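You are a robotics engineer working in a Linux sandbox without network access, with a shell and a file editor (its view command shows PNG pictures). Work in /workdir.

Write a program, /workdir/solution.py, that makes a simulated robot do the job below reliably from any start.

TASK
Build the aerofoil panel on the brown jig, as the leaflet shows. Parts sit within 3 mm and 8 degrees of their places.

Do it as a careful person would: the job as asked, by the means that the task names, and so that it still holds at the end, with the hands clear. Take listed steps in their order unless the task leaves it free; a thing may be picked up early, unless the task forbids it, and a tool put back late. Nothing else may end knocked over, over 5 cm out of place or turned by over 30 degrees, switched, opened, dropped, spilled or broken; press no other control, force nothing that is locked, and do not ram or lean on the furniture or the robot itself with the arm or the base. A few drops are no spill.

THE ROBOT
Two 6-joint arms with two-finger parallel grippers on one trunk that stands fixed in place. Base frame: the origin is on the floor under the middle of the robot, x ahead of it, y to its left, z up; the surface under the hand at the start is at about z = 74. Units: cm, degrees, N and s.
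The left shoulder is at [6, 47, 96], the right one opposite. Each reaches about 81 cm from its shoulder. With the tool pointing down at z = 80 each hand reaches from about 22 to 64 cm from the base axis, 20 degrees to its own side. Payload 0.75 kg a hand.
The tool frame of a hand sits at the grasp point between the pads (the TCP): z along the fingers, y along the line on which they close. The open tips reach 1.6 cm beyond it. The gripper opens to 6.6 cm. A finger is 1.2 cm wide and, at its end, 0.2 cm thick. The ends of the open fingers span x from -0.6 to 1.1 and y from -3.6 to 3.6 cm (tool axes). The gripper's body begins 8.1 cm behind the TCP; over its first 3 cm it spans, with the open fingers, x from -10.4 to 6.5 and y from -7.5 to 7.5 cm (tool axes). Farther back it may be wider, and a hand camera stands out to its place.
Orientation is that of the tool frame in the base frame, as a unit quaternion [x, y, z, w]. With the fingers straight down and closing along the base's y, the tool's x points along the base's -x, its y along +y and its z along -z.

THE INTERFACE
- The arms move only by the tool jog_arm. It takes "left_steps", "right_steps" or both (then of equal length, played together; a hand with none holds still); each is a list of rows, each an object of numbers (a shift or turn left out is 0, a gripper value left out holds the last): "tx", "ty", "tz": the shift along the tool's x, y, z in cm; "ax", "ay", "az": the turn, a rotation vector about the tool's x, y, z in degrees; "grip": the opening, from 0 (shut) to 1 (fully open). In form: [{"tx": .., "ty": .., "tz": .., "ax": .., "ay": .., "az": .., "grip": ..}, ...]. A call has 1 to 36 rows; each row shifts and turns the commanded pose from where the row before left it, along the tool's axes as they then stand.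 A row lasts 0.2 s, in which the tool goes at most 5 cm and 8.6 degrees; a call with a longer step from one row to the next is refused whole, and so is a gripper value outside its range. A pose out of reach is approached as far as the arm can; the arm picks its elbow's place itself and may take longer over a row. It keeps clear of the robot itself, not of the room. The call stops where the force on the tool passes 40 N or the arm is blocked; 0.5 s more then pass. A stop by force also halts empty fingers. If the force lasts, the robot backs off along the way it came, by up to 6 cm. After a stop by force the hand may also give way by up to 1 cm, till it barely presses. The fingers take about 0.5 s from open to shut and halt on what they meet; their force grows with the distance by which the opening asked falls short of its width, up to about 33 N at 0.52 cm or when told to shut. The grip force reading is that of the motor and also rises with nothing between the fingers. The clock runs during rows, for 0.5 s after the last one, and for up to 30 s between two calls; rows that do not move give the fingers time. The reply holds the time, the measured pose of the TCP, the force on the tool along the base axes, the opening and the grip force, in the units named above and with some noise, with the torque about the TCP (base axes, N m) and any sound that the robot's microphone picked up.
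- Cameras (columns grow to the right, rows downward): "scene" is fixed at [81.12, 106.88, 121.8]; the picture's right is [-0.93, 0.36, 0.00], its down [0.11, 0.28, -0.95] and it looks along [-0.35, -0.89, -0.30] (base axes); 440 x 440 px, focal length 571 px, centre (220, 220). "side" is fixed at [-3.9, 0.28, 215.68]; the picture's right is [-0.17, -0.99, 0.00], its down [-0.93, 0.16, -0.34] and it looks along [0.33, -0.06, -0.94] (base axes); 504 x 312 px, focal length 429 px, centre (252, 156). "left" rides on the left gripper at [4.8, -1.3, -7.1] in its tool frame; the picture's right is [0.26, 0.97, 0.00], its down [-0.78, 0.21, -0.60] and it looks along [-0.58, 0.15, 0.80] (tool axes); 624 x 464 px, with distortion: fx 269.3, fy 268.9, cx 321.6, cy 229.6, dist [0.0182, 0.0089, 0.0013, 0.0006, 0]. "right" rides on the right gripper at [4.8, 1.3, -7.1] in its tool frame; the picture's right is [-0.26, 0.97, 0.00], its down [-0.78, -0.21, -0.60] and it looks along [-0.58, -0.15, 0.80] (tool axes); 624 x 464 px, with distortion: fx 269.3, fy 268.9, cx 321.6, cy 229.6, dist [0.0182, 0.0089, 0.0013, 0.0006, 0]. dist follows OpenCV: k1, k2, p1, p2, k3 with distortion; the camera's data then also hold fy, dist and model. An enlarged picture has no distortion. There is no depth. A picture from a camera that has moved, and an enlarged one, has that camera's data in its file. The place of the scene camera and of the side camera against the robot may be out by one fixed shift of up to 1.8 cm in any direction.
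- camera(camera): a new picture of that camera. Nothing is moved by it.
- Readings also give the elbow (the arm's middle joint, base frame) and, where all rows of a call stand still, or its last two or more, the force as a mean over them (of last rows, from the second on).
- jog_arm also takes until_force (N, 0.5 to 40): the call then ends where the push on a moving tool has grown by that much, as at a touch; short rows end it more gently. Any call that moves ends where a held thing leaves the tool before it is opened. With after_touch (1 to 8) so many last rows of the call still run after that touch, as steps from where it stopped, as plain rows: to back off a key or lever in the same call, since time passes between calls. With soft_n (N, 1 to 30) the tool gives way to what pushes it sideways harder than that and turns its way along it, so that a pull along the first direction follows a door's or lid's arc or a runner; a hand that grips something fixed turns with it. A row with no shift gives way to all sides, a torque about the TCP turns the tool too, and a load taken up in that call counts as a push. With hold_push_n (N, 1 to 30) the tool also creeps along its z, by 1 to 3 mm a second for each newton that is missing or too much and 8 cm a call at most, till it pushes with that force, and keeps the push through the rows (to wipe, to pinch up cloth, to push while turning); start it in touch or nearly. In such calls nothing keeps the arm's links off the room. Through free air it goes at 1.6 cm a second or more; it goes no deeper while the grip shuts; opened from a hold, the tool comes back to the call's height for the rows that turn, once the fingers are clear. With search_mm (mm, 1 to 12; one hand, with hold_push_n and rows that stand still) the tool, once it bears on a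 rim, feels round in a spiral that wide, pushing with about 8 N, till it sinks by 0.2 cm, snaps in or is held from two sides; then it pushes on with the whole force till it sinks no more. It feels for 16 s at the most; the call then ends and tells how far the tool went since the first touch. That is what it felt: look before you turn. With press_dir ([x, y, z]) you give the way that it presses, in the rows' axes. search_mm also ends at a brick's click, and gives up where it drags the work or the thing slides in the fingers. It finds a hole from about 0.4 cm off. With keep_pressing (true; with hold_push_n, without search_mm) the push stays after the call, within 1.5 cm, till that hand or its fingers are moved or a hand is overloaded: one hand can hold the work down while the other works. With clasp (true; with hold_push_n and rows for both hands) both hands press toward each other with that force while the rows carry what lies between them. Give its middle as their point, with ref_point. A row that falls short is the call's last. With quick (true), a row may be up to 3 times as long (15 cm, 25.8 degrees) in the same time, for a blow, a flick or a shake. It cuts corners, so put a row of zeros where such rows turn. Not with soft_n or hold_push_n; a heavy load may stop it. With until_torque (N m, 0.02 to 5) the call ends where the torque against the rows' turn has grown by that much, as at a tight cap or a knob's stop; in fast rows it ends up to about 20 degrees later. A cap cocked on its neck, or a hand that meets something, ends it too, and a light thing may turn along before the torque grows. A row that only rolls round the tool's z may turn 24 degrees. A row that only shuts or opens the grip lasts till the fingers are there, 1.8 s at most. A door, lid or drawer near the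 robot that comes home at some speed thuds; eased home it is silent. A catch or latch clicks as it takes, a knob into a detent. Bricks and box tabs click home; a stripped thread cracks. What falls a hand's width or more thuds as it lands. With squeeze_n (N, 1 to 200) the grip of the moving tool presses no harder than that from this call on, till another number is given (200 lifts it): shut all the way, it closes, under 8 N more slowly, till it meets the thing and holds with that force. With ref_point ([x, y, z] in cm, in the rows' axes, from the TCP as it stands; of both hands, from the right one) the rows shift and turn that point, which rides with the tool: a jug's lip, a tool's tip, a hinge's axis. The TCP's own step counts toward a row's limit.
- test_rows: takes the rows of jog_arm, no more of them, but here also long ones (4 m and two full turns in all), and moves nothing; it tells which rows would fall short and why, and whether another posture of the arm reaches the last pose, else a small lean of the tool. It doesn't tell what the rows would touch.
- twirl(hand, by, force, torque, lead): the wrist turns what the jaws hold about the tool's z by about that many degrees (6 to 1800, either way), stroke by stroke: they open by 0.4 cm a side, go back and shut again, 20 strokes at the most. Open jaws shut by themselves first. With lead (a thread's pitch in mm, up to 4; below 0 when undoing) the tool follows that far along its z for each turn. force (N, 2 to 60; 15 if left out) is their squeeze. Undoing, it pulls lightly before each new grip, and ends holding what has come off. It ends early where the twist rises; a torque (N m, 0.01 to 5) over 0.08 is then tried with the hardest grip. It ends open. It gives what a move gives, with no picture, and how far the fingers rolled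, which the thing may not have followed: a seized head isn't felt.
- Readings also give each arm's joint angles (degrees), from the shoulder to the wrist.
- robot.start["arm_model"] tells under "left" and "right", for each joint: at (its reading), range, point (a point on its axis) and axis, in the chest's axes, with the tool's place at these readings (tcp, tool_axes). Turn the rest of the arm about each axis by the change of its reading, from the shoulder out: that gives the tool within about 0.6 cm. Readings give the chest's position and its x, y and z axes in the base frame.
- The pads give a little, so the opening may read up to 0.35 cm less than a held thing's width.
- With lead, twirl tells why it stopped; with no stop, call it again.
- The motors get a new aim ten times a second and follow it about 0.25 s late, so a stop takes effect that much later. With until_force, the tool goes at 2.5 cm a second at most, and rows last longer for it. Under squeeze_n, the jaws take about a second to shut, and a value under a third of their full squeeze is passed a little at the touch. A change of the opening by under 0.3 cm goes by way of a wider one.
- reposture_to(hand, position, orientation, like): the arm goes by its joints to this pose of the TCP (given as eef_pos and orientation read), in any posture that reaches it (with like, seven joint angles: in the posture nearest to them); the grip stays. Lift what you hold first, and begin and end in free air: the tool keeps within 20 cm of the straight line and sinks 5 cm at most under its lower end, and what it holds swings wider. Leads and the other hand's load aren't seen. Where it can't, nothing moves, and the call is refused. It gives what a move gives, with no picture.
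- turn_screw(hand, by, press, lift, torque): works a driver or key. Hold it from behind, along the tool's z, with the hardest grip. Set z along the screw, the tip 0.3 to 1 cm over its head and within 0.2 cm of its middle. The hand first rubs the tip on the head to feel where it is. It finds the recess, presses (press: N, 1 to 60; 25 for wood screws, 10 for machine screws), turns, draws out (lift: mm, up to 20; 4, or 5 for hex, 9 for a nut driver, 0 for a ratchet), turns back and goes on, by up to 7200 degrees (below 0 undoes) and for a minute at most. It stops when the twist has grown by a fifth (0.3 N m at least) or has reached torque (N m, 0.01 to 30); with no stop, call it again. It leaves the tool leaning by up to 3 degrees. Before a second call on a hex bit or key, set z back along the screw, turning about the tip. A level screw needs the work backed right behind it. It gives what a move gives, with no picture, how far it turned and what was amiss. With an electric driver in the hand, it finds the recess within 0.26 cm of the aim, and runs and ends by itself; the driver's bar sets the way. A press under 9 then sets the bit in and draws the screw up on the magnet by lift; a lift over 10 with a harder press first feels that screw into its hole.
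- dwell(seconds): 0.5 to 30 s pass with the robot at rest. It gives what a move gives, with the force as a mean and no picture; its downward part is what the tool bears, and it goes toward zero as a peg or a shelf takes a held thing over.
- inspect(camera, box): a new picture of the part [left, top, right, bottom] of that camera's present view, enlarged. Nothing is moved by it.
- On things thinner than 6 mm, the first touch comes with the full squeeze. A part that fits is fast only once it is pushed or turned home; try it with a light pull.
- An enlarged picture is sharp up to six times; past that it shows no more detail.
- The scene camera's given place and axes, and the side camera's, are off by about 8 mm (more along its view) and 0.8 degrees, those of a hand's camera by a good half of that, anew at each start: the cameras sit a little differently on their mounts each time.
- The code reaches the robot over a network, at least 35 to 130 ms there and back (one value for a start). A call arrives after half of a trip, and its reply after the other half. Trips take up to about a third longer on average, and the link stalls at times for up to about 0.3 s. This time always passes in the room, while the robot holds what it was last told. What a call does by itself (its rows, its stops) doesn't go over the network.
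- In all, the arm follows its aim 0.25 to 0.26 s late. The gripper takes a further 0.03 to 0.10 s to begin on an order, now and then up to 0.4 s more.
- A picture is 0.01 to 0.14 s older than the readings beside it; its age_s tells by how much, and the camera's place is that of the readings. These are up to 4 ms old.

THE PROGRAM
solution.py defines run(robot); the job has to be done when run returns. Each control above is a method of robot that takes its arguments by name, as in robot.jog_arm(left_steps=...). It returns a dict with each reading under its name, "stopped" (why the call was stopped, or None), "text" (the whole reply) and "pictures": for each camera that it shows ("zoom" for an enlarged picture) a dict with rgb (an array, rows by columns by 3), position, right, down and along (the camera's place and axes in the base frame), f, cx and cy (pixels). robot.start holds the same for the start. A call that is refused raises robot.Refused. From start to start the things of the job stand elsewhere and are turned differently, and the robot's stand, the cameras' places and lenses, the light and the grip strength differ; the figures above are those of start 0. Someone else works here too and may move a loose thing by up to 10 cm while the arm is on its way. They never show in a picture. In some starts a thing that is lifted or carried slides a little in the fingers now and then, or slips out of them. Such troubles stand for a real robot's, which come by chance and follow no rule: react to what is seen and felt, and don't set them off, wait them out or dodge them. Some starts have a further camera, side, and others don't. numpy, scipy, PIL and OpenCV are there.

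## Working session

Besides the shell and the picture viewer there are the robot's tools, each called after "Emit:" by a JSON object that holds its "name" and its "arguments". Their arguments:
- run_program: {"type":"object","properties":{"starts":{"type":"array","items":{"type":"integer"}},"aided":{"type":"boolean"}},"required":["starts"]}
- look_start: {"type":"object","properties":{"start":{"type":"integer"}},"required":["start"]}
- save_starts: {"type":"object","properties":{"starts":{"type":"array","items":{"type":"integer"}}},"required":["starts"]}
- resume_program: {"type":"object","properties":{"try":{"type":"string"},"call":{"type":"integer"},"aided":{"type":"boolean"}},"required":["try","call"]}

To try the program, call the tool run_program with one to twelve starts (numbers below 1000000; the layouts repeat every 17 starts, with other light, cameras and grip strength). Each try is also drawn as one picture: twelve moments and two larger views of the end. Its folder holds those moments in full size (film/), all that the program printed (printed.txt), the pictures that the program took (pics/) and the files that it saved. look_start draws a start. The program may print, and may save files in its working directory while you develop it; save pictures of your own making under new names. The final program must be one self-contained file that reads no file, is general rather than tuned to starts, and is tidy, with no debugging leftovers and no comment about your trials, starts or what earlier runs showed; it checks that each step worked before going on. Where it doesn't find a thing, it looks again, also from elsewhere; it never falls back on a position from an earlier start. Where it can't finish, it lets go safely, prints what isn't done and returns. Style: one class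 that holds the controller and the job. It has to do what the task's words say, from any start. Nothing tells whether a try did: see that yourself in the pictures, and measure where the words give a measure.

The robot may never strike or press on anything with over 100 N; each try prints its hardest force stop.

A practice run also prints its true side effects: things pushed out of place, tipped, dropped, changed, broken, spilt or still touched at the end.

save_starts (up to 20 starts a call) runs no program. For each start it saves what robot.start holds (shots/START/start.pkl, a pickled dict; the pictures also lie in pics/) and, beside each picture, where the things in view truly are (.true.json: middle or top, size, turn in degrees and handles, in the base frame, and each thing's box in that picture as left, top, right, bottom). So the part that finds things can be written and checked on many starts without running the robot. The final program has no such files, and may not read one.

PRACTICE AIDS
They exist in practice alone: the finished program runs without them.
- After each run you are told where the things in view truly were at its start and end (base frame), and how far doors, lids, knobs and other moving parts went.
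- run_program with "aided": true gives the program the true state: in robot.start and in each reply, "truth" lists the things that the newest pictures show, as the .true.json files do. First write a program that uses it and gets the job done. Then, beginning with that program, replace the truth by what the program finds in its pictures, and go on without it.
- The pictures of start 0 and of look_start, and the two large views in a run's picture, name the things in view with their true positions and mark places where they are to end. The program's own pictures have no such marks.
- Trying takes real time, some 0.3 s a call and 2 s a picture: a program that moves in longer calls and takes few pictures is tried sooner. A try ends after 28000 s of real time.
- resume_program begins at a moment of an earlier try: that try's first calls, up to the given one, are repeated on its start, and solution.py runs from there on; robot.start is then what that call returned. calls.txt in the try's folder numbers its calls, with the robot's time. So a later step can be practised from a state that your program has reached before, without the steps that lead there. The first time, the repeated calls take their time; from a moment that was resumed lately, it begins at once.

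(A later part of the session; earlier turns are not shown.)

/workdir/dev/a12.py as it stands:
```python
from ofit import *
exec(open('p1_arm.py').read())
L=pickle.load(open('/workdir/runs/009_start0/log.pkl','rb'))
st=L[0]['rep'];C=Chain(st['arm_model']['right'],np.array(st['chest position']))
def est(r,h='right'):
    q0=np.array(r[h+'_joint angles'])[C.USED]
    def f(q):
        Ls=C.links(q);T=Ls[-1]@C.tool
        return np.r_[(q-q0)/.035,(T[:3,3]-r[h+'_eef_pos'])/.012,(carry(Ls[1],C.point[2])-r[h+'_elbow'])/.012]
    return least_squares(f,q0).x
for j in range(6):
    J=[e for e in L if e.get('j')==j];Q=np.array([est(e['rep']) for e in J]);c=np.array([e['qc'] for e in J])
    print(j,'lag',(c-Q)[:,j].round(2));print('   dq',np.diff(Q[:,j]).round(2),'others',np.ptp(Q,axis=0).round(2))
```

Emit:
{"name": "run_program", "arguments": {"starts": [0]}}

```text
start 0: the program ran to its end; ended at 127 s after 138 calls; force stops 0; side effects: none; picture: runs/009_start0/film.png
truly, at the start (base frame, cm): plywood rib middle [48.0, 34.1, 76.3], turned -90.0 degrees; plywood rib middle [48.0, 31.5, 76.3], turned -90.0 degrees; end rib middle [48.0, 28.9, 76.3], turned -90.0 degrees; plywood rib middle [48.0, 26.3, 76.3], turned -90.0 degrees; plywood rib middle [48.0, 23.7, 76.3], turned -90.0 degrees; plywood rib middle [48.0, 21.1, 76.3], turned -90.0 degrees; end rib middle [48.0, 18.5, 76.3], turned -90.0 degrees; plywood rib middle [48.0, 15.9, 76.3], turned -90.0 degrees; spruce spar middle [26.0, -8.5, 74.4], turned -88.0 degrees; spruce spar middle [35.1, -8.0, 75.6], turned -90.0 degrees; carbon tube middle [32.2, -8.0, 75.6], turned -90.0 degrees; foam nose block middle [58.3, -56.4, 75.3], turned -106.0 degrees; foam nose block middle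 [71.0, -41.4, 75.3], turned 154.0 degrees; foam nose block middle [33.4, -57.6, 75.3], turned 123.0 degrees; foam nose block middle [57.2, -36.3, 75.3], turned 99.0 degrees; foam nose block middle [42.7, -57.1, 75.3], turned 92.0 degrees
truly, at the end (base frame, cm): plywood rib middle [48.0, 34.1, 76.3], turned -90.0 degrees; plywood rib middle [48.0, 31.5, 76.3], turned -90.0 degrees; end rib middle [48.0, 28.9, 76.3], turned -90.0 degrees; plywood rib middle [48.0, 26.3, 76.3], turned -90.0 degrees; plywood rib middle [48.0, 23.7, 76.3], turned -90.0 degrees; plywood rib middle [48.0, 21.1, 76.3], turned -90.0 degrees; end rib middle [48.0, 18.5, 76.3], turned -90.0 degrees; plywood rib middle [48.0, 15.9, 76.3], turned -90.0 degrees; spruce spar middle [26.0, -8.5, 74.4], turned -88.0 degrees; spruce spar middle [35.1, -8.0, 75.6], turned -90.0 degrees; carbon tube middle [32.2, -8.0, 75.6], turned -90.0 degrees; foam nose block middle [58.3, -56.4, 75.3], turned -106.0 degrees; foam nose block middle [71.0, -41.4, 75.3], turned 154.0 degrees; foam nose block middle [33.4, -57.6, 75.3], turned 123.0 degrees; foam nose block middle [57.2, -36.3, 75.3], turned 99.0 degrees; foam nose block middle [42.7, -57.1, 75.3], turned 92.0 degrees
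[  43.78298314   41.13926021   77.41599623  -37.31847619   40.9354777
 -111.98423554]
pre right t 122.4 pos [ 49.69 -17.77  79.25] err [-0.31  0.23 -0.75] rerr [-0.52  0.55 -0.33] F [8.4, 7.5, -4.4] w 6.6
!! stopped in row 9 (right hand): the force on the tool changed by as much as was asked; the commanded pose now lies on the row's line, as far along as the tool got ["stopped in row 9 (right hand): the force on the tool changed by as much as was asked; the commanded pose now lies on the row's line, as far along as the tool got"]
touch right t 124.8 pos [ 49.99 -17.53  77.28] err [-0.01  0.47  2.28] rerr [ 0.25 -0.62 -0.07] F [3.0, 4.0, 1.6] w 6.6
time: 124.8
left_eef_pos: [29.87, 24.92, 100.11]
left_orientation: [-0.001, 1.0, -0.006, -0.001]
left_force: [0.8, -0.8, -0.2]
left_torque: [0.0, -0.01, 0.05]
left_grip_width: 6.6
left_gripper_force: 0.1
left_joint angles: [42.4, -5.5, 0.0, 107.7, 0.7, 77.4, 42.3]
left_elbow: [8.19, 44.9, 126.39]
right_eef_pos: [49.99, -17.53, 77.28]
right_orientation: [0.984, -0.001, 0.179, -0.002]
right_force: [3.0, 4.0, 1.6]
right_torque: [-0.23, 0.07, -0.1]
right_grip_width: 6.6
right_gripper_force: 0.0
right_joint angles: [38.5, 40.5, 0.0, 88.8, -21.4, 36.1, -125.7]
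right_elbow: [24.8, -32.12, 115.0]
right joints allow a turn about the tool's z of: [300.0, -50.0]
chest position: [0.0, 0.01, 96.02]
chest axes: [[1.0, 0.0, 0.0001], [0.0, 1.0, 0.0], [-0.0001, 0.0, 1.0]]
stopped in row 9 (right hand): the force on the tool changed by as much as was asked; the commanded pose now lies on the row's line, as far along as the tool got
rest right t 125.8 pos [ 49.99 -17.53  77.28] err [-0.01  0.47  2.28] rerr [ 0.25 -0.62 -0.07] F [2.9, 2.8, 0.9] w 6.6
up3 right t 126.6 pos [ 49.08 -17.75  79.46] err [-0.92  0.25  4.46] rerr [ 0.08 -0.04 -0.45] F [8.6, 6.6, -4.7] w 6.6
```

```bash
cd /workdir/dev; python3 a12.py
```

```text
0 lag [ 0.46  0.51  0.5   0.49  0.47  0.47  0.44  0.44  0.41  0.36  0.41 -0.19 -0.12 -0.16 -0.21 -0.22 -0.27 -0.26 -0.32 -0.26 -0.21  0.38]
   dq [ 0.01  0.07  0.07  0.08  0.06  0.09  0.06  0.08  0.11  0.01 -0.72 -0.14 -0.01 -0.01 -0.06 -0.01 -0.07 -0.   -0.11 -0.12  0.19] others [1.25 0.19 0.47 0.52 0.57 0.5 ]
1 lag [ 0.14  0.18  0.24  0.19  0.27  0.12  0.2   0.26  0.34  0.29  0.04  0.04 -1.5  -1.37 -1.43 -1.42 -1.45 -1.52 -1.59 -1.53 -1.4  -0.38]
   dq [ 0.04  0.02  0.13  0.    0.23  0.    0.01  0.01  0.13  0.33  0.08 -0.51 -0.21 -0.01 -0.09 -0.05 -0.01 -0.01 -0.14 -0.21  0.01] others [0.16 1.25 0.55 0.9  0.81 0.8 ]
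2 lag [ 0.67  0.53  0.44  0.43  0.48  0.52  0.48  0.56  0.61  0.59  0.34 -0.5  -0.24 -0.23  0.01  0.19  0.25  0.14  0.05  0.14  0.83]
   dq [ 0.24  0.19  0.11  0.05  0.06  0.15  0.02  0.05  0.12  0.34 -1.24 -0.36 -0.11 -0.33 -0.28 -0.16  0.01 -0.01 -0.19  0.47] others [0.05 0.05 2.68 0.71 0.68 0.6 ]
3 lag [ 0.16  0.27  0.37  0.46 -0.45 -0.34 -0.24 -0.14 -0.04  0.05 -0.14 -0.57 -0.67 -0.77 -0.87 -0.97  0.03 -0.08 -0.18 -0.38 -0.59 -0.44]
   dq [-0.01  0.    0.    1.01 -0.    0.    0.    0.    0.    0.29 -1.29 -0.    0.    0.    0.   -1.1   0.    0.    0.1   0.11  1.  ] others [0.08 0.04 0.17 2.39 0.49 0.6 ]
4 lag [ 0.01 -0.6  -0.5  -0.39 -0.29 -0.19 -0.47 -0.37 -0.27 -0.17 -0.38 -1.   -0.58 -0.7  -0.8  -0.89 -0.98 -0.38 -0.49 -0.58 -0.68 -0.48]
   dq [ 0.7   0.   -0.01  0.    0.    0.38  0.    0.    0.    0.31 -1.11 -0.52  0.02 -0.   -0.01 -0.   -0.7   0.   -0.   -0.01  0.94] others [0.04 0.03 0.13 0.7  2.33 0.5 ]
5 lag [ 0.5   0.5   0.5   0.6   0.7   0.6   0.6   0.7   0.1   0.2   0.3  -0.52 -0.32 -0.32 -0.32 -0.42 -0.42 -0.02 -0.12 -0.22 -0.32  0.82]
   dq [ 0.1  0.1  0.   0.   0.2  0.1  0.   0.7 -0.   0.  -0.9 -0.3 -0.1 -0.1  0.  -0.1 -0.5 -0.   0.  -0.  -0. ] others [0.02 0.04 0.23 0.4  0.52 2.  ]
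```

```bash
cd /workdir/dev; cat >> a12.py <<'EOF'
for j in (0,3,4):
    print(j)
    for e in [e for e in L if e.get('j')==j][:16]:
        q=est(e['rep']);print((e['qc']-[43.783,41.139,77.416,-37.318,40.935,-111.984]).round(2)[j],(e['qc']-q).round(2),(np.array(e['rep']['right_eef_pos'])-e['cmd'][0]).round(2),e['rep']['right_force'],e['rep']['right_torque'])
EOF
python3 a12.py | tail -n +13
```

```text
0
0.48 [ 0.46 -0.02  0.78 -0.22 -0.68  0.02] [ 0.46 -0.3   0.37] [1.3, -0.9, 2.3] [-0.1, 0.01, -0.12]
0.54 [ 0.51 -0.02  0.69 -0.23 -0.47  0.02] [ 0.48 -0.31  0.33] [2.1, 0.2, 1.1] [-0.06, 0.06, -0.06]
0.6 [ 0.5  -0.03  0.61 -0.24 -0.44  0.02] [ 0.45 -0.31  0.27] [3.6, 2.5, 2.8] [-0.09, 0.07, -0.06]
0.66 [ 0.49 -0.01  0.57 -0.23 -0.45  0.02] [ 0.45 -0.32  0.25] [-2.9, -2.1, 1.2] [-0.05, -0.02, 0.05]
0.72 [ 0.47 -0.01  0.56 -0.25 -0.44  0.02] [ 0.41 -0.3   0.25] [-1.8, -3.0, 2.2] [0.03, -0.04, 0.11]
0.78 [ 0.47 -0.03  0.58 -0.29 -0.49  0.02] [ 0.43 -0.33  0.24] [-0.6, -2.4, 1.5] [-0.02, -0.02, 0.05]
0.84 [ 0.44 -0.03  0.55 -0.32 -0.48  0.02] [ 0.38 -0.3   0.21] [-1.8, -2.4, 2.4] [0.01, -0.05, 0.06]
0.9 [ 0.44 -0.04  0.57 -0.34 -0.44  0.02] [ 0.38 -0.26  0.21] [-1.5, -3.3, 1.7] [0.05, -0.06, 0.11]
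0.96 [ 0.41 -0.09  0.59 -0.32 -0.48  0.02] [ 0.35 -0.27  0.2 ] [-1.5, -2.7, 2.0] [-0.04, -0.03, 0.04]
1.02 [ 0.36 -0.11  0.61 -0.31 -0.52  0.02] [ 0.32 -0.25  0.2 ] [-1.5, -3.4, 1.6] [0.02, -0.02, 0.06]
1.08 [ 0.41 -0.11  0.6  -0.31 -0.52  0.02] [ 0.34 -0.29  0.19] [-2.0, -3.0, 1.2] [0.03, -0.07, 0.11]
-0.24 [-0.19 -0.14  0.4  -0.39 -0.22  0.12] [-0.08  0.23  0.04] [3.0, 3.3, 1.7] [-0.04, 0.07, -0.14]
-0.3 [-0.12 -0.12  0.38 -0.45 -0.18  0.22] [-0.07  0.2   0.05] [1.3, 1.3, 0.0] [-0.02, -0.01, -0.06]
-0.36 [-0.16 -0.14  0.37 -0.45 -0.1   0.32] [-0.1   0.25  0.04] [0.2, 1.2, 1.1] [-0.12, 0.06, -0.16]
-0.42 [-0.21 -0.13  0.35 -0.53 -0.27  0.32] [-0.16  0.25  0.02] [-2.0, -0.8, 0.5] [0.02, -0.09, 0.12]
-0.48 [-0.22 -0.17  0.39 -0.63 -0.38  0.32] [-0.17  0.23 -0.04] [-6.3, -4.2, 1.0] [0.11, -0.12, 0.01]
3
0.48 [ 0.14 -0.35  0.41  0.16 -0.4  -0.38] [ 0.15 -0.17 -0.1 ] [4.5, 3.8, 0.9] [-0.12, 0.13, -0.05]
0.58 [ 0.12 -0.35  0.4   0.27 -0.42 -0.38] [ 0.16 -0.18 -0.1 ] [-0.1, -1.5, 0.9] [-0.01, 0.03, 0.04]
0.68 [ 0.12 -0.36  0.41  0.37 -0.41 -0.38] [ 0.18 -0.18 -0.09] [1.5, 0.8, 0.5] [-0.07, 0.04, 0.02]
0.78 [ 0.11 -0.36  0.4   0.46 -0.41 -0.38] [ 0.19 -0.19 -0.09] [3.0, 3.9, 0.6] [-0.08, 0.1, -0.01]
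0.88 [ 0.1  -0.36  0.38 -0.45 -0.51 -0.08] [-0.01 -0.14 -0.22] [-3.9, -4.1, -0.2] [0.06, -0.1, 0.04]
0.98 [ 0.1  -0.36  0.39 -0.34 -0.51 -0.08] [ 0.02 -0.14 -0.2 ] [-3.0, -4.0, 0.2] [0.1, -0.07, 0.0]
1.08 [ 0.1  -0.36  0.39 -0.24 -0.51 -0.08] [ 0.04 -0.14 -0.19] [-3.6, -2.9, -0.1] [0.1, -0.08, 0.06]
1.18 [ 0.1  -0.36  0.4  -0.14 -0.5  -0.08] [ 0.06 -0.14 -0.17] [-3.3, -2.7, -0.4] [0.08, -0.09, 0.01]
1.28 [ 0.1  -0.36  0.4  -0.04 -0.5  -0.08] [ 0.07 -0.15 -0.16] [-2.8, -3.2, -0.3] [0.09, -0.09, 0.02]
1.38 [ 0.09 -0.36  0.4   0.05 -0.5  -0.08] [ 0.09 -0.15 -0.14] [-1.7, -2.0, 1.8] [-0.01, 0.08, -0.02]
1.48 [ 0.1  -0.36  0.41 -0.14 -0.5  -0.08] [ 0.07 -0.14 -0.15] [-3.9, -3.3, 0.5] [0.01, -0.07, 0.08]
-0.24 [ 0.09 -0.39  0.49 -0.57 -0.77 -0.08] [-0.01 -0.15 -0.24] [-2.3, -3.5, 0.3] [0.19, -0.01, -0.05]
-0.34 [ 0.09 -0.39  0.49 -0.67 -0.78  0.02] [-0.03 -0.15 -0.24] [-2.8, -3.3, -0.2] [0.19, -0.02, -0.03]
-0.44 [ 0.09 -0.39  0.49 -0.77 -0.77  0.02] [-0.05 -0.13 -0.25] [0.1, 1.6, -0.2] [0.06, 0.09, -0.14]
-0.54 [ 0.09 -0.39  0.49 -0.87 -0.77  0.02] [-0.06 -0.12 -0.27] [0.5, 1.4, 0.3] [0.02, 0.09, -0.12]
-0.64 [ 0.09 -0.39  0.49 -0.97 -0.77  0.02] [-0.08 -0.12 -0.28] [1.9, 1.5, 0.3] [0.0, 0.09, -0.13]
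4
0.48 [ 0.07 -0.38  0.39 -0.14  0.01  0.22] [ 0.09  0.05 -0.17] [1.8, 1.3, 1.2] [0.08, 0.0, 0.06]
0.58 [ 0.08 -0.39  0.38 -0.34 -0.6   0.12] [-0.01 -0.14 -0.25] [-2.7, -2.8, 0.0] [0.04, -0.09, 0.1]
0.68 [ 0.08 -0.39  0.38 -0.34 -0.5   0.12] [ 0.   -0.11 -0.24] [-2.4, -2.9, 0.0] [0.0, 0.0, 0.11]
0.78 [ 0.08 -0.39  0.39 -0.34 -0.39  0.12] [ 0.02 -0.07 -0.23] [-4.2, -2.9, 0.0] [0.02, -0.06, 0.13]
0.88 [ 0.08 -0.39  0.4  -0.34 -0.29  0.12] [ 0.04 -0.04 -0.22] [-2.1, -1.5, 0.1] [-0.05, 0.02, -0.01]
0.98 [ 0.08 -0.39  0.4  -0.34 -0.19  0.12] [ 0.05 -0.   -0.21] [-1.4, -1.4, 0.6] [-0.07, 0.02, 0.03]
1.08 [ 0.07 -0.4   0.4  -0.24 -0.47  0.12] [ 0.04 -0.09 -0.23] [-0.8, -1.1, -0.3] [0.0, -0.05, 0.05]
1.18 [ 0.08 -0.4   0.41 -0.44 -0.37  0.12] [ 0.02 -0.05 -0.25] [-1.7, -0.8, 0.1] [0.02, -0.09, 0.04]
1.28 [ 0.08 -0.4   0.41 -0.44 -0.27  0.12] [ 0.03 -0.02 -0.24] [-1.1, -1.2, -0.4] [0.01, -0.09, 0.04]
1.38 [ 0.08 -0.4   0.41 -0.44 -0.17  0.12] [ 0.04  0.02 -0.23] [-1.7, 0.0, 0.6] [0.01, -0.05, 0.03]
1.48 [ 0.09 -0.39  0.41 -0.23 -0.38  0.12] [ 0.06 -0.08 -0.2 ] [-2.2, -2.5, 0.7] [0.11, 0.02, 0.04]
-0.24 [ 0.06 -0.39  0.4  -0.25 -1.    0.12] [-0.04 -0.25 -0.26] [-2.6, -4.0, 1.2] [-0.05, 0.07, -0.11]
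-0.34 [ 0.07 -0.38  0.45 -0.73 -0.58  0.42] [-0.04 -0.06 -0.26] [-1.2, -0.7, -0.3] [-0.09, 0.02, -0.11]
-0.44 [ 0.07 -0.4   0.48 -0.74 -0.7   0.42] [-0.05 -0.09 -0.26] [-4.3, -2.3, 0.0] [-0.06, -0.03, -0.01]
-0.54 [ 0.06 -0.4   0.49 -0.74 -0.8   0.52] [-0.06 -0.11 -0.26] [-4.9, -3.6, 0.6] [-0.04, -0.02, -0.03]
-0.64 [ 0.06 -0.4   0.5  -0.74 -0.89  0.52] [-0.06 -0.14 -0.27] [-4.5, -3.5, 0.2] [-0.01, -0.04, -0.06]
```

```bash
cd /workdir; ls; ls dev runs; cat dev/p0_geom.py
```

```text
dev
mont.py
pics
runs
shots
solution.py
start0
tmp
dev:
a1.py
a10.py
a11.py
a12.py
a2.py
a3.py
a4.py
a5.py
a6.py
a7.py
a8.py
a9.py
e1.py
e2.py
e3.py
e4.py
exp_base.py
off.py
ofit.py
p0_geom.py
p1_arm.py

runs:
002_start0
003_start0
004_start0
005_start0
006_start0
007_start0
008_start0
009_start0
"""Builds the aerofoil panel on its jig with two soft arms that are steered by their hand cameras."""
import cv2
import numpy as np
from scipy.optimize import least_squares
from scipy.spatial.transform import Rotation


# ---------------------------------------------------------------- poses (4 x 4 matrices, cm)

def pose(p=(0, 0, 0), R=None):
    T = np.eye(4)
    T[:3, 3] = p
    if R is not None:
        T[:3, :3] = R
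    return T


def shift(x=0.0, y=0.0, z=0.0):
    return pose((x, y, z))


def spin(axis, degrees):
    return pose(R=Rotation.from_euler(axis, degrees, degrees=True).as_matrix())


def inv(T):
    return pose(-T[:3, :3].T @ T[:3, 3], T[:3, :3].T)


def exp6(v):
    return pose(v[:3], Rotation.from_rotvec(v[3:]).as_matrix())


def log6(T):
    return np.r_[T[:3, 3], Rotation.from_matrix(T[:3, :3]).as_rotvec()]


def carry(T, points):
    return np.asarray(points, float) @ T[:3, :3].T + T[:3, 3]


def unit(v):
    v = np.asarray(v, float)
    return v / np.maximum(np.linalg.norm(v, axis=-1, keepdims=True), 1e-12)


def angle_between(A, B):
    return np.degrees(np.linalg.norm(log6(inv(A) @ B)[3:]))


def heading(T):
    return np.degrees(np.arctan2(T[1, 0], T[0, 0]))


def wrap(degrees):
    return (degrees + 180.0) % 360.0 - 180.0


# ---------------------------------------------------------------- shapes

def ear_clip(polygon):
    """Index triples that fill a plane polygon."""
    P = np.asarray(polygon, float)

    def side(a, b, c):
        return (b[0] - a[0]) * (c[..., 1] - a[1]) - (b[1] - a[1]) * (c[..., 0] - a[0])

    left = list(range(len(P)))
    if sum(side(P[0], P[i], P[i + 1]) for i in range(1, len(P) - 1)) < 0:
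        left.reverse()
    triples = []
    while len(left) > 3:
        for k in range(len(left)):
            a, b, c = left[k - 1], left[k], left[(k + 1) % len(left)]
            rest = P[[i for i in left if i not in (a, b, c)]]
            inside = (side(P[a], P[b], rest) > 0) & (side(P[b], P[c], rest) > 0) & (side(P[c], P[a], rest) > 0)
            if side(P[a], P[b], P[c]) >= 0 and not inside.any():
                break
        triples.append((a, b, c))
        del left[k]
    return triples + [tuple(left)]


class Shape:
    """A rigid thing: triangles that hide what is behind them, and edges that a picture can show."""

    def __init__(self):
        self.triangles = np.zeros((0, 3, 3))
        self.edges = np.zeros((0, 4, 3))      # two ends and the normals of the two faces
        self.sharp = np.zeros(0, bool)        # others show only as an outline

    def add_edges(self, rows, sharp):
        self.edges = np.concatenate([self.edges, np.array(rows, float).reshape(-1, 4, 3)])
        self.sharp = np.r_[self.sharp, np.broadcast_to(sharp, len(rows))]

    def add_face(self, ring):
        ring = np.asarray(ring, float)
        normal = np.cross(ring, np.roll(ring, -1, 0)).sum(0)
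        flat = np.delete(ring, np.argmax(abs(normal)), 1)
        self.triangles = np.concatenate([self.triangles, ring[np.array(ear_clip(flat))]])

    def loft(self, a, b, caps=(True, True), rims=(True, True), hollow=False, seams=True):
        """The solid between two rings of points, or the hole between them."""
        a, b = np.asarray(a, float), np.asarray(b, float)
        axis = unit(np.cross(a, np.roll(a, -1, 0)).sum(0))
        if axis @ (b.mean(0) - a.mean(0)) < 0:
            a, b, axis = a[::-1], b[::-1], -axis
        a2, b2 = np.roll(a, -1, 0), np.roll(b, -1, 0)
        walls = unit(np.cross(b2 - a, b - a2)) * (-1 if hollow else 1)
        before = np.roll(walls, 1, 0)
        self.triangles = np.concatenate([self.triangles, np.stack([a, a2, b2], 1), np.stack([a, b2, b], 1)])
        if seams:
            self.add_edges(np.stack([a, b, before, walls], 1), (before * walls).sum(1) < 0.85)
        for ring, nxt, normal, cap, rim in ((a, a2, -axis, caps[0], rims[0]), (b, b2, axis, caps[1], rims[1])):
            if rim:
                other = walls if rim == "foot" else np.broadcast_to(normal, walls.shape)
                self.add_edges(np.stack([ring, nxt, walls, other], 1), True)
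            if cap:
                self.add_face(ring)
        return self

    def box(self, x, y, z, standing=False):
        return self.loft(rectangle(x, y, z[0]), rectangle(x, y, z[1]), rims=("foot" if standing else True, True))

    def prism(self, profile, y, **options):
        """A profile in x and z, drawn out along y."""
        return self.loft([(u, y[0], w) for u, w in profile], [(u, y[1], w) for u, w in profile], **options)

    def points(self, step):
        """Points along the edges, with the number of the edge that each lies on."""
        a, b = self.edges[:, 0], self.edges[:, 1]
        counts = np.maximum(1, np.round(np.linalg.norm(b - a, axis=1) / step)).astype(int)
        index = np.repeat(np.arange(len(a)), counts)
        t = (np.arange(len(index)) - (np.cumsum(counts) - counts)[index] + 0.5) / counts[index]
        return a[index] + t[:, None] * (b - a)[index], index


def rectangle(x, y, z):
    return [(x[0], y[0], z), (x[1], y[0], z), (x[1], y[1], z), (x[0], y[1], z)]


def circle(u, v, radius, n=16):
    t = np.arange(n) * 2 * np.pi / n
    return np.c_[u + radius * np.cos(t), v + radius * np.sin(t)]


def level(ring, z):
    return [(u, v, z) for u, v in ring]


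def span(middle, half):
    return middle - half, middle + half


# ---------------------------------------------------------------- pictures

class View:
    """One picture, without distortion, and the place of its camera as the robot reads it."""

    maps = {}

    def __init__(self, picture):
        self.f, self.centre = float(picture["f"]), np.array([picture["cx"], picture["cy"]]) - 0.5
        axes = np.c_[picture["right"], picture["down"], picture["along"]]
        self.read = pose(picture["position"], Rotation.from_matrix(axes).as_matrix())
        self.rgb = picture["rgb"].astype(np.float32)
        self.height, self.width = self.rgb.shape[:2]
        self.valid = np.ones((self.height, self.width), np.uint8)
        if "dist" in picture:
            key = (self.f, picture["fy"], *self.centre, *picture["dist"])
            if key not in View.maps:
                K = np.array([[self.f, 0, self.centre[0]], [0, picture["fy"], self.centre[1]], [0, 0, 1]])
                ideal = K.copy()
                ideal[1, 1] = self.f
                View.maps[key] = cv2.initUndistortRectifyMap(
                    K, np.array(picture["dist"], float), None, ideal, (self.width, self.height), cv2.CV_32FC1)
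            self.rgb = cv2.remap(self.rgb, *View.maps[key], cv2.INTER_CUBIC, borderMode=cv2.BORDER_REPLICATE)
            self.valid = cv2.remap(self.valid, *View.maps[key], cv2.INTER_NEAREST)
        self.valid = cv2.erode(self.valid, np.ones((7, 7), np.uint8), borderValue=0)
        self.tone = np.log(cv2.GaussianBlur(np.maximum(self.rgb, 0), (0, 0), 0.6) + 25.0)

    def pixel(self, points):
        """Pixels of points that are given in the camera's frame."""
        return self.f * points[..., :2] / np.maximum(points[..., 2:], 1e-3) + self.centre

    def ray(self, pixels):
        flat = (np.asarray(pixels, float) - self.centre) / self.f
        return np.concatenate([flat, np.ones(flat.shape[:-1] + (1,))], -1)

    def inside(self, pixels):
        u, v = np.round(np.clip(pixels, -1, 9999)).astype(int).T
        ok = (u >= 0) & (v >= 0) & (u < self.width) & (v < self.height)
        ok[ok] = self.valid[v[ok], u[ok]] > 0
        return ok

    @staticmethod
    def sample(image, pixels):
        grid = np.asarray(pixels, np.float32)
        flat = grid.reshape(len(grid), -1, 2)
        values = cv2.remap(image, flat[..., 0], flat[..., 1], cv2.INTER_LINEAR, borderMode=cv2.BORDER_REPLICATE)
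        return values.reshape(grid.shape[:-1] + image.shape[2:])

    def steps_across(self, pixels, normals, reach):
        """For each point the three clearest colour steps along its normal: offsets and strengths."""
        offsets = np.arange(-reach - 1.5, reach + 1.6, 0.5)
        along = normals[:, ::-1] * [1, -1]
        line = pixels[:, None] + offsets[:, None] * normals[:, None]
        tone = sum(self.sample(self.tone, line + k * along[:, None]) for k in (-1.2, 0, 1.2)) / 3
        slope = np.exp(tone[:, 2:]) - np.exp(tone[:, :-2])
        scale = np.exp(cv2.blur(tone, (9, 1))[:, 1:-1])
        size = np.linalg.norm(slope, axis=2)
        strength = np.linalg.norm((slope + 1.5 * (slope - slope.mean(2, keepdims=True))) / scale, axis=2)
        before, here, after = size[:, :-2], size[:, 1:-1], size[:, 2:]
        peaks = np.where((here >= before) & (here > after), strength[:, 1:-1], 0)
        exact = offsets[2:-2] + 0.25 * (before - after) / np.minimum(before - 2 * here + after, -1e-9)
        best = np.argsort(-peaks, axis=1)[:, :3]
        return np.take_along_axis(exact, best, 1), np.take_along_axis(peaks, best, 1)


def hidden(points, triangles, slack=0.04):
    """Which points lie behind a triangle; both are given in the camera's frame."""
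    result = np.zeros(len(points), bool)
    triangles = triangles[triangles[:, :, 2].max(1) > 0.5]
    if not len(points) or not len(triangles):
        return result
    flat = (points[:, :2] / points[:, 2:]).astype(np.float32)
    corners = triangles[:, :, :2] / np.maximum(triangles[:, :, 2:], 1e-3)
    low, high = corners.min(1).astype(np.float32), corners.max(1).astype(np.float32)
    i, j = np.nonzero((flat[:, :1] >= low[:, 0]) & (flat[:, :1] <= high[:, 0])
                      & (flat[:, 1:] >= low[:, 1]) & (flat[:, 1:] <= high[:, 1]))
    a, b, c = triangles[:, 0], triangles[:, 1], triangles[:, 2]
    sides = np.stack([np.cross(a, b), np.cross(b, c), np.cross(c, a)], 1)
    volume = (sides[:, 0] * c).sum(1)
    weights = np.einsum("nkd,nd->nk", sides[j], points[i]) / np.where(abs(volume) < 1e-9, np.inf, volume)[j, None]
    behind = (weights.min(1) > 0) & (weights.sum(1) > 1 + slack / np.linalg.norm(points[i], axis=1))
    result[i[behind]] = True
    return result


def seen_edges(view, shape, place, screens, step):
    """Points on the edges that the camera sees of a shape, and their normals in the picture.

    The shape's place and the triangles that may hide it are given in the camera's frame."""
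    points, index = shape.points(step)
    edges = shape.edges[index]
    toward = unit(inv(place)[:3, 3] - points)
    facing = np.stack([(edges[:, 2] * toward).sum(1), (edges[:, 3] * toward).sum(1)], 1)
    keep = (facing.max(1) > 0.03) & (shape.sharp[index] | (facing.min(1) <= 0.03))
    seen = carry(place, points)
    keep &= (seen[:, 2] > 2) & view.inside(view.pixel(seen))
    keep[keep] = ~hidden(seen[keep], screens)
    ahead = carry(place, points + 0.01 * unit(edges[:, 1] - edges[:, 0]))
    tangent = view.pixel(ahead) - view.pixel(seen)
    keep &= np.linalg.norm(tangent, axis=1) * seen[:, 2] / view.f > 0.002
    return points[keep], unit(tangent[keep])[:, ::-1] * [1, -1], np.nonzero(keep)[0]
```

```bash
cd /workdir; cat dev/p1_arm.py dev/exp_base.py; cat dev/ofit.py
```

```text
# ---------------------------------------------------------------- the arms' joints

class Chain:
    """The six joints of one arm: waist, shoulder, elbow, forearm roll, wrist pitch and tool roll."""

    USED = [0, 1, 3, 4, 5, 6]

    def __init__(self, model, chest):
        self.at = np.array(model["at"])[self.USED]
        self.range = np.array(model["range"])[self.USED]
        self.point = np.array(model["point"])[self.USED] + chest
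        self.axis = unit(np.array(model["axis"])[self.USED])
        self.tool = pose(np.array(model["tcp"]) + chest, Rotation.from_matrix(np.array(model["tool_axes"]).T).as_matrix())
        self.shoulder = self.point[1]

    def links(self, q):
        turns = Rotation.from_rotvec(self.axis * np.radians(q - self.at)[:, None]).as_matrix()
        T, out = np.eye(4), []
        for R, point in zip(turns, self.point):
            T = T @ pose(point - R @ point, R)
            out.append(T)
        return out

    def forward(self, q):
        return self.links(q)[-1] @ self.tool

    def jacobian(self, q):
        """The tool's pose, and its shift (cm) and turn (radians) for a degree of each joint."""
        links = self.links(q)
        T = links[-1] @ self.tool
        axes = np.array([L[:3, :3] @ a for L, a in zip(links, self.axis)])
        points = np.array([carry(L, p) for L, p in zip(links, self.point)])
        return T, np.radians(np.r_[np.cross(axes, T[:3, 3] - points).T, axes.T])

    def inverse(self, goal, q):
        """Joint angles near q for a pose, and by how much (cm) they miss it."""
        q, weight = np.array(q, float), np.array([1, 1, 1, 20, 20, 20.0])
        for _ in range(40):
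            T, J = self.jacobian(q)
            error = weight * np.r_[goal[:3, 3] - T[:3, 3], Rotation.from_matrix(goal[:3, :3] @ T[:3, :3].T).as_rotvec()]
            miss = np.linalg.norm(error)
            if miss < 1e-4:
                break
            J = J * weight[:, None]
            step = np.linalg.solve(J.T @ J + 1e-4 * min(miss, 1) * np.eye(6), J.T @ error)
            q += step * min(1, 20 / max(abs(step).max(), 1e-9))
            q[2] = max(q[2], 12.0)
        return q, miss
import numpy as np, pickle, time
import cv2
from PIL import Image
from scipy.spatial.transform import Rotation as Rot
R0=np.diag([-1.,1,-1])
def rot(axis,deg): return Rot.from_euler(axis,deg,degrees=True).as_matrix()
def ori(yaw=0,fwd=0,side=0):
    # fwd: fingers lean toward +x; side: fingers lean toward +y (before yaw)
    return rot('z',yaw)@rot('x',side)@rot('y',-fwd)@R0
class X:
    def __init__(s,robot):
        s.r=robot; s.last=robot.start; s.log=[]; s.cmd={}
        for h in ('left','right'):
            s.cmd[h]=s.meas(h)
        s.log.append(dict(kind='start',rep={k:v for k,v in robot.start.items()}))
    def meas(s,h):
        return np.array(s.last[h+'_eef_pos']),Rot.from_quat(s.last[h+'_orientation']).as_matrix()
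    def rows(s,h,p,R,step=3.,ang=6.,n=None,grip=None):
        p0,Rc=s.cmd[h]; p=np.array(p,float)
        rv=Rot.from_matrix(Rc.T@R).as_rotvec()
        if n is None: n=max(1,int(np.ceil(max(np.linalg.norm(p-p0)/step,np.degrees(np.linalg.norm(rv))/ang))))
        out=[];dR=Rot.from_rotvec(rv/n).as_matrix()
        for i in range(n):
            t=Rc.T@(p-p0)/n; a=np.degrees(rv/n)
            row=dict(tx=t[0],ty=t[1],tz=t[2],ax=a[0],ay=a[1],az=a[2])
            if grip is not None: row['grip']=grip
            out.append({k:float(v) for k,v in row.items()}); Rc=Rc@dR
        s.cmd[h]=(p,R)
        return out
    def jog(s,h,rows,**kw):
        for i in range(0,len(rows),36):
            s.last=s.r.jog_arm(**{h+'_steps':rows[i:i+36]},**kw)
            s.log.append(dict(kind='jog',hand=h,cmd=s.cmd[h],rep={k:v for k,v in s.last.items() if k!='pictures'}))
            if s.last['stopped'] or 'out of reach' in s.last['text']: print('!!',s.last['stopped'],[l for l in s.last['text'].split('\n') if 'reach' in l or 'stop' in l])
        return s.last
    def go(s,h,p,R=None,step=3.,ang=6.,n=None,grip=None,hold=0,**kw):
        if R is None: R=s.cmd[h][1]
        return s.jog(h,s.rows(h,p,R,step,ang,n,grip)+[{}]*hold,**kw)
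    def grip(s,h,g,**kw): return s.jog(h,[{'grip':g}],**kw)
    def pic(s,cam,name,box=None):
        r=s.r.camera(camera=cam) if box is None else s.r.inspect(camera=cam,box=[int(b) for b in box])
        p=list(r['pictures'].values())[0]
        s.log.append(dict(kind='pic',cam=cam,name=name,box=box,pic=p,truth=r.get('truth'),rep={k:v for k,v in s.last.items() if k!='pictures'}))
        Image.fromarray(p['rgb']).save(name+'.png')
        return p
    def show(s,h,tag=''):
        p,R=s.meas(h); pc,Rc=s.cmd[h]
        print(tag,h,'t',s.last['time'],'pos',p.round(2),'err',(p-pc).round(2),'rerr',np.degrees(Rot.from_matrix(R@Rc.T).as_rotvec()).round(2),'F',s.last[h+'_force'],'w',s.last[h+'_grip_width'])
    def done(s): pickle.dump(s.log,open('log.pkl','wb'))
    def zoom(s,h,name,P,half):
        p,R=s.meas(h); sg=1 if h=='right' else -1
        c=p+R@np.array([4.8,1.3*sg,-7.07]); al=R@np.array([-0.577,-0.153*sg,0.802]); ri=R@np.array([-0.256*sg,0.967,0]); dn=np.cross(al,ri)
        d=np.array(P)-c; u=321.6+269.3*d@ri/(d@al); v=229.6+269.3*d@dn/(d@al)
        u=np.clip(u,half,624-half); v=np.clip(v,half*.74,464-half*.74)
        return s.pic(h,name,[u-half,v-half*.74,u+half,v+half*.74])
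# offline: bundle adjustment of shapes and cameras on edges
import pickle,sys
from p0_geom import *
from PIL import Image
np.set_printoptions(precision=3,suppress=True,linewidth=200)
def pics(run): return [e for e in pickle.load(open(f'/workdir/runs/{run}/log.pkl','rb')) if e['kind']=='pic']
def tool_read(e,h=None):
    h=h or e['cam']; return pose(e['rep'][h+'_eef_pos'],Rotation.from_quat(e['rep'][h+'_orientation']).as_matrix())
def mask_fingers(v):
    d=(cv2.GaussianBlur(v.rgb,(0,0),1).max(2)<62).astype(np.uint8)
    k=max(3,int(v.f/269*11))
    d=cv2.morphologyEx(d,cv2.MORPH_OPEN,np.ones((k,k),np.uint8))
    n,lab,st,_=cv2.connectedComponentsWithStats(d)
    m=np.isin(lab,[i for i in range(1,n) if st[i,4]>4000]).astype(np.uint8)
    v.valid&=1-cv2.dilate(m,np.ones((k+2,k+2),np.uint8))
def draw(v,items,name=None,scale=2,step=0.1,screens=None):
    im=cv2.resize(np.clip(v.rgb,0,255).astype(np.uint8),None,fx=scale,fy=scale,interpolation=cv2.INTER_CUBIC)
    if screens is None: screens=np.concatenate([carry(T,s.triangles) for s,T in items])
    for k,(s,T) in enumerate(items):
        P,N,_=seen_edges(v,s,T,screens,step)
        for u in (v.pixel(carry(T,P))+.5)*scale-.5: im[int(round(u[1])),int(round(u[0]))]=[(0,255,0),(255,0,255),(0,255,255),(255,255,0)][k%4]
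    if name: Image.fromarray(im).save(name)
    return im
def pair_points(S0,S1,idx,t): return S1.edges[idx,0]+t[:,None]*(S1.edges[idx,1]-S1.edges[idx,0])
def bundle(make,par,free,views,Ts,reaches=(5,3,2,2),step=.25,move=True,minS=.05,extra=None,verbose=True):
    """Ts: shape pose in each camera"""
    par=dict(par);Ts=list(Ts)
    for reach in reaches:
        S=make(par);obs=[]
        allP,allI=S.points(step); e=S.edges[allI]; allT=np.linalg.norm(allP-e[:,0],axis=1)/np.maximum(np.linalg.norm(e[:,1]-e[:,0],axis=1),1e-9)
        D=[]
        for k in free:
            q=dict(par);q[k]+=1e-4;D.append((pair_points(S,make(q),allI,allT)-allP)/1e-4)
        D=np.array(D).reshape(len(free),len(allP),3)
        for k,(v,T) in enumerate(zip(views,Ts)):
            scr=carry(T,S.triangles)
            if extra: scr=np.concatenate([scr,extra[k]])
            P,N,sel=seen_edges(v,S,T,scr,step)
            if not len(P): obs.append(None);continue
            C=carry(T,P);uv=v.pixel(C);z=max(1,(v.f/269)**.7)
            o,s=v.steps_across(uv,N,reach*z)
            g=np.c_[N,-(N*C[:,:2]).sum(1)/C[:,2]]*(v.f/C[:,2:])@T[:3,:3]
            obs.append((o/z,s,np.c_[g,np.cross(P,g)]/z,np.einsum('knd,nd->nk',D[:,sel],g)/z))
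        nv=len(views);x=np.zeros(6*nv+len(free))
        for it in range(12):
            sig=max(.35,reach*.6*.75**it);H=np.eye(len(x))*1e-2;b=np.zeros(len(x));st=[]
            if not move: H[:6*nv,:6*nv]+=np.eye(6*nv)*1e12
            for k,ob in enumerate(obs):
                if ob is None: st.append((0,0,0));continue
                o,s,J,K=ob;ii=np.r_[6*k:6*k+6,6*nv:len(x)];A=np.c_[J,K]
                r=o-(A@x[ii])[:,None];w=np.minimum(s/.15,1)*(s>minS)*np.exp(-.5*(r/sig)**2/2);j=w.argmax(1);a=np.arange(len(j));r=r[a,j];w=w[a,j]
                H[np.ix_(ii,ii)]+=A.T@(A*w[:,None]);b[ii]+=A.T@(w*r);st.append((len(r),(w>.2).mean(),np.sqrt((w*r*r).sum()/max(w.sum(),1e-9))))
            x+=np.linalg.solve(H,b)
        Ts=[T@exp6(x[6*k:6*k+6]) for k,T in enumerate(Ts)]
        for i,k in enumerate(free): par[k]+=x[6*nv+i]
    sd=np.sqrt(np.diag(np.linalg.inv(H)))[6*nv:]*.3
    if verbose:
        print(' '.join(f'{k}={par[k]:.3f}({s:.3f})' for k,s in zip(free,sd)))
        print(' '.join(f'[{n} {a:.2f} {r:.2f}]' for n,a,r in st))
    return par,Ts
def bundle2(make,par,free,views,Ts,group,reaches=(5,3,2,2),step=.25,minS=.05,extra=None,prior=None,verbose=True,keys=None,sel_fn=None):
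    """make(par,key); Ts per group; prior: (T0s, sigma6)"""
    par=dict(par);Ts=list(Ts);nv=len(Ts);keys=keys or [None]*len(views)
    for reach in reaches:
        obs=[];cache={}
        for k,v in enumerate(views):
            T=Ts[group[k]]
            if keys[k] not in cache:
                S=make(par,keys[k]);allP,allI=S.points(step); e=S.edges[allI]; allT=np.linalg.norm(allP-e[:,0],axis=1)/np.maximum(np.linalg.norm(e[:,1]-e[:,0],axis=1),1e-9)
                D=[]
                for f in free:
                    q=dict(par);q[f]+=1e-4;D.append((pair_points(S,make(q,keys[k]),allI,allT)-allP)/1e-4)
                cache[keys[k]]=S,np.array(D).reshape(len(free),len(allP),3)
            S,D=cache[keys[k]]
            scr=carry(T,S.triangles)
            if extra: scr=np.concatenate([scr,extra(k,T)])
            P,N,sel=seen_edges(v,S,T,scr,step)
            if not len(P): obs.append(None);continue
            C=carry(T,P);uv=v.pixel(C);z=max(1,(v.f/269)**.7)
            o,s=v.steps_across(uv,N,reach*z)
            g=np.c_[N,-(N*C[:,:2]).sum(1)/C[:,2]]*(v.f/C[:,2:])@T[:3,:3]
            obs.append((o/z,s,np.c_[g,np.cross(P,g)]/z,np.einsum('knd,nd->nk',D[:,sel],g)/z))
        x=np.zeros(6*nv+len(free))
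        for it in range(12):
            sig=max(.35,reach*.6*.75**it);H=np.eye(len(x))*1e-1;b=np.zeros(len(x));st=[]
            if prior:
                for g in range(nv):
                    w=(.3/np.array(prior[1]))**2;ii=np.arange(6*g,6*g+6);H[ii,ii]+=w;b[ii]+=w*(log6(inv(Ts[g])@prior[0][g])-x[ii])
            for k,ob in enumerate(obs):
                if ob is None: st.append((0,0,0));continue
                o,s,J,K=ob;ii=np.r_[6*group[k]:6*group[k]+6,6*nv:len(x)];A=np.c_[J,K]
                r=o-(A@x[ii])[:,None];w=np.minimum(s/.15,1)*(s>minS)*np.exp(-.5*(r/sig)**2/2);j=w.argmax(1);a=np.arange(len(j));r=r[a,j];w=w[a,j]
                H[np.ix_(ii,ii)]+=A.T@(A*w[:,None]);b[ii]+=A.T@(w*r);st.append((len(r),(w>.2).mean(),np.sqrt((w*r*r).sum()/max(w.sum(),1e-9))))
            x+=np.linalg.solve(H,b)
        Ts=[T@exp6(x[6*k:6*k+6]) for k,T in enumerate(Ts)]
        for i,k in enumerate(free): par[k]+=x[6*nv+i]
    sd=np.sqrt(np.diag(np.linalg.inv(H)))[6*nv:]*.3
    if verbose:
        print(' '.join(f'{k}={par[k]:.3f}'+(f'({s:.2f})' if s>.01 else '') for k,s in zip(free,sd)))
        print(' '.join(f'[{n} {a:.2f} {r:.2f}]' for n,a,r in st[:24]))
    return par,Ts
def nominal_mount(h):
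    s=1 if h=='right' else -1
    al=unit([-.577,-.153*s,.802]);ri=unit([-.2563*s,.9666,0]);dn=unit(np.cross(al,ri));ri=np.cross(dn,al)
    return pose([4.81,1.28*s,-7.07],np.c_[ri,dn,al])
```

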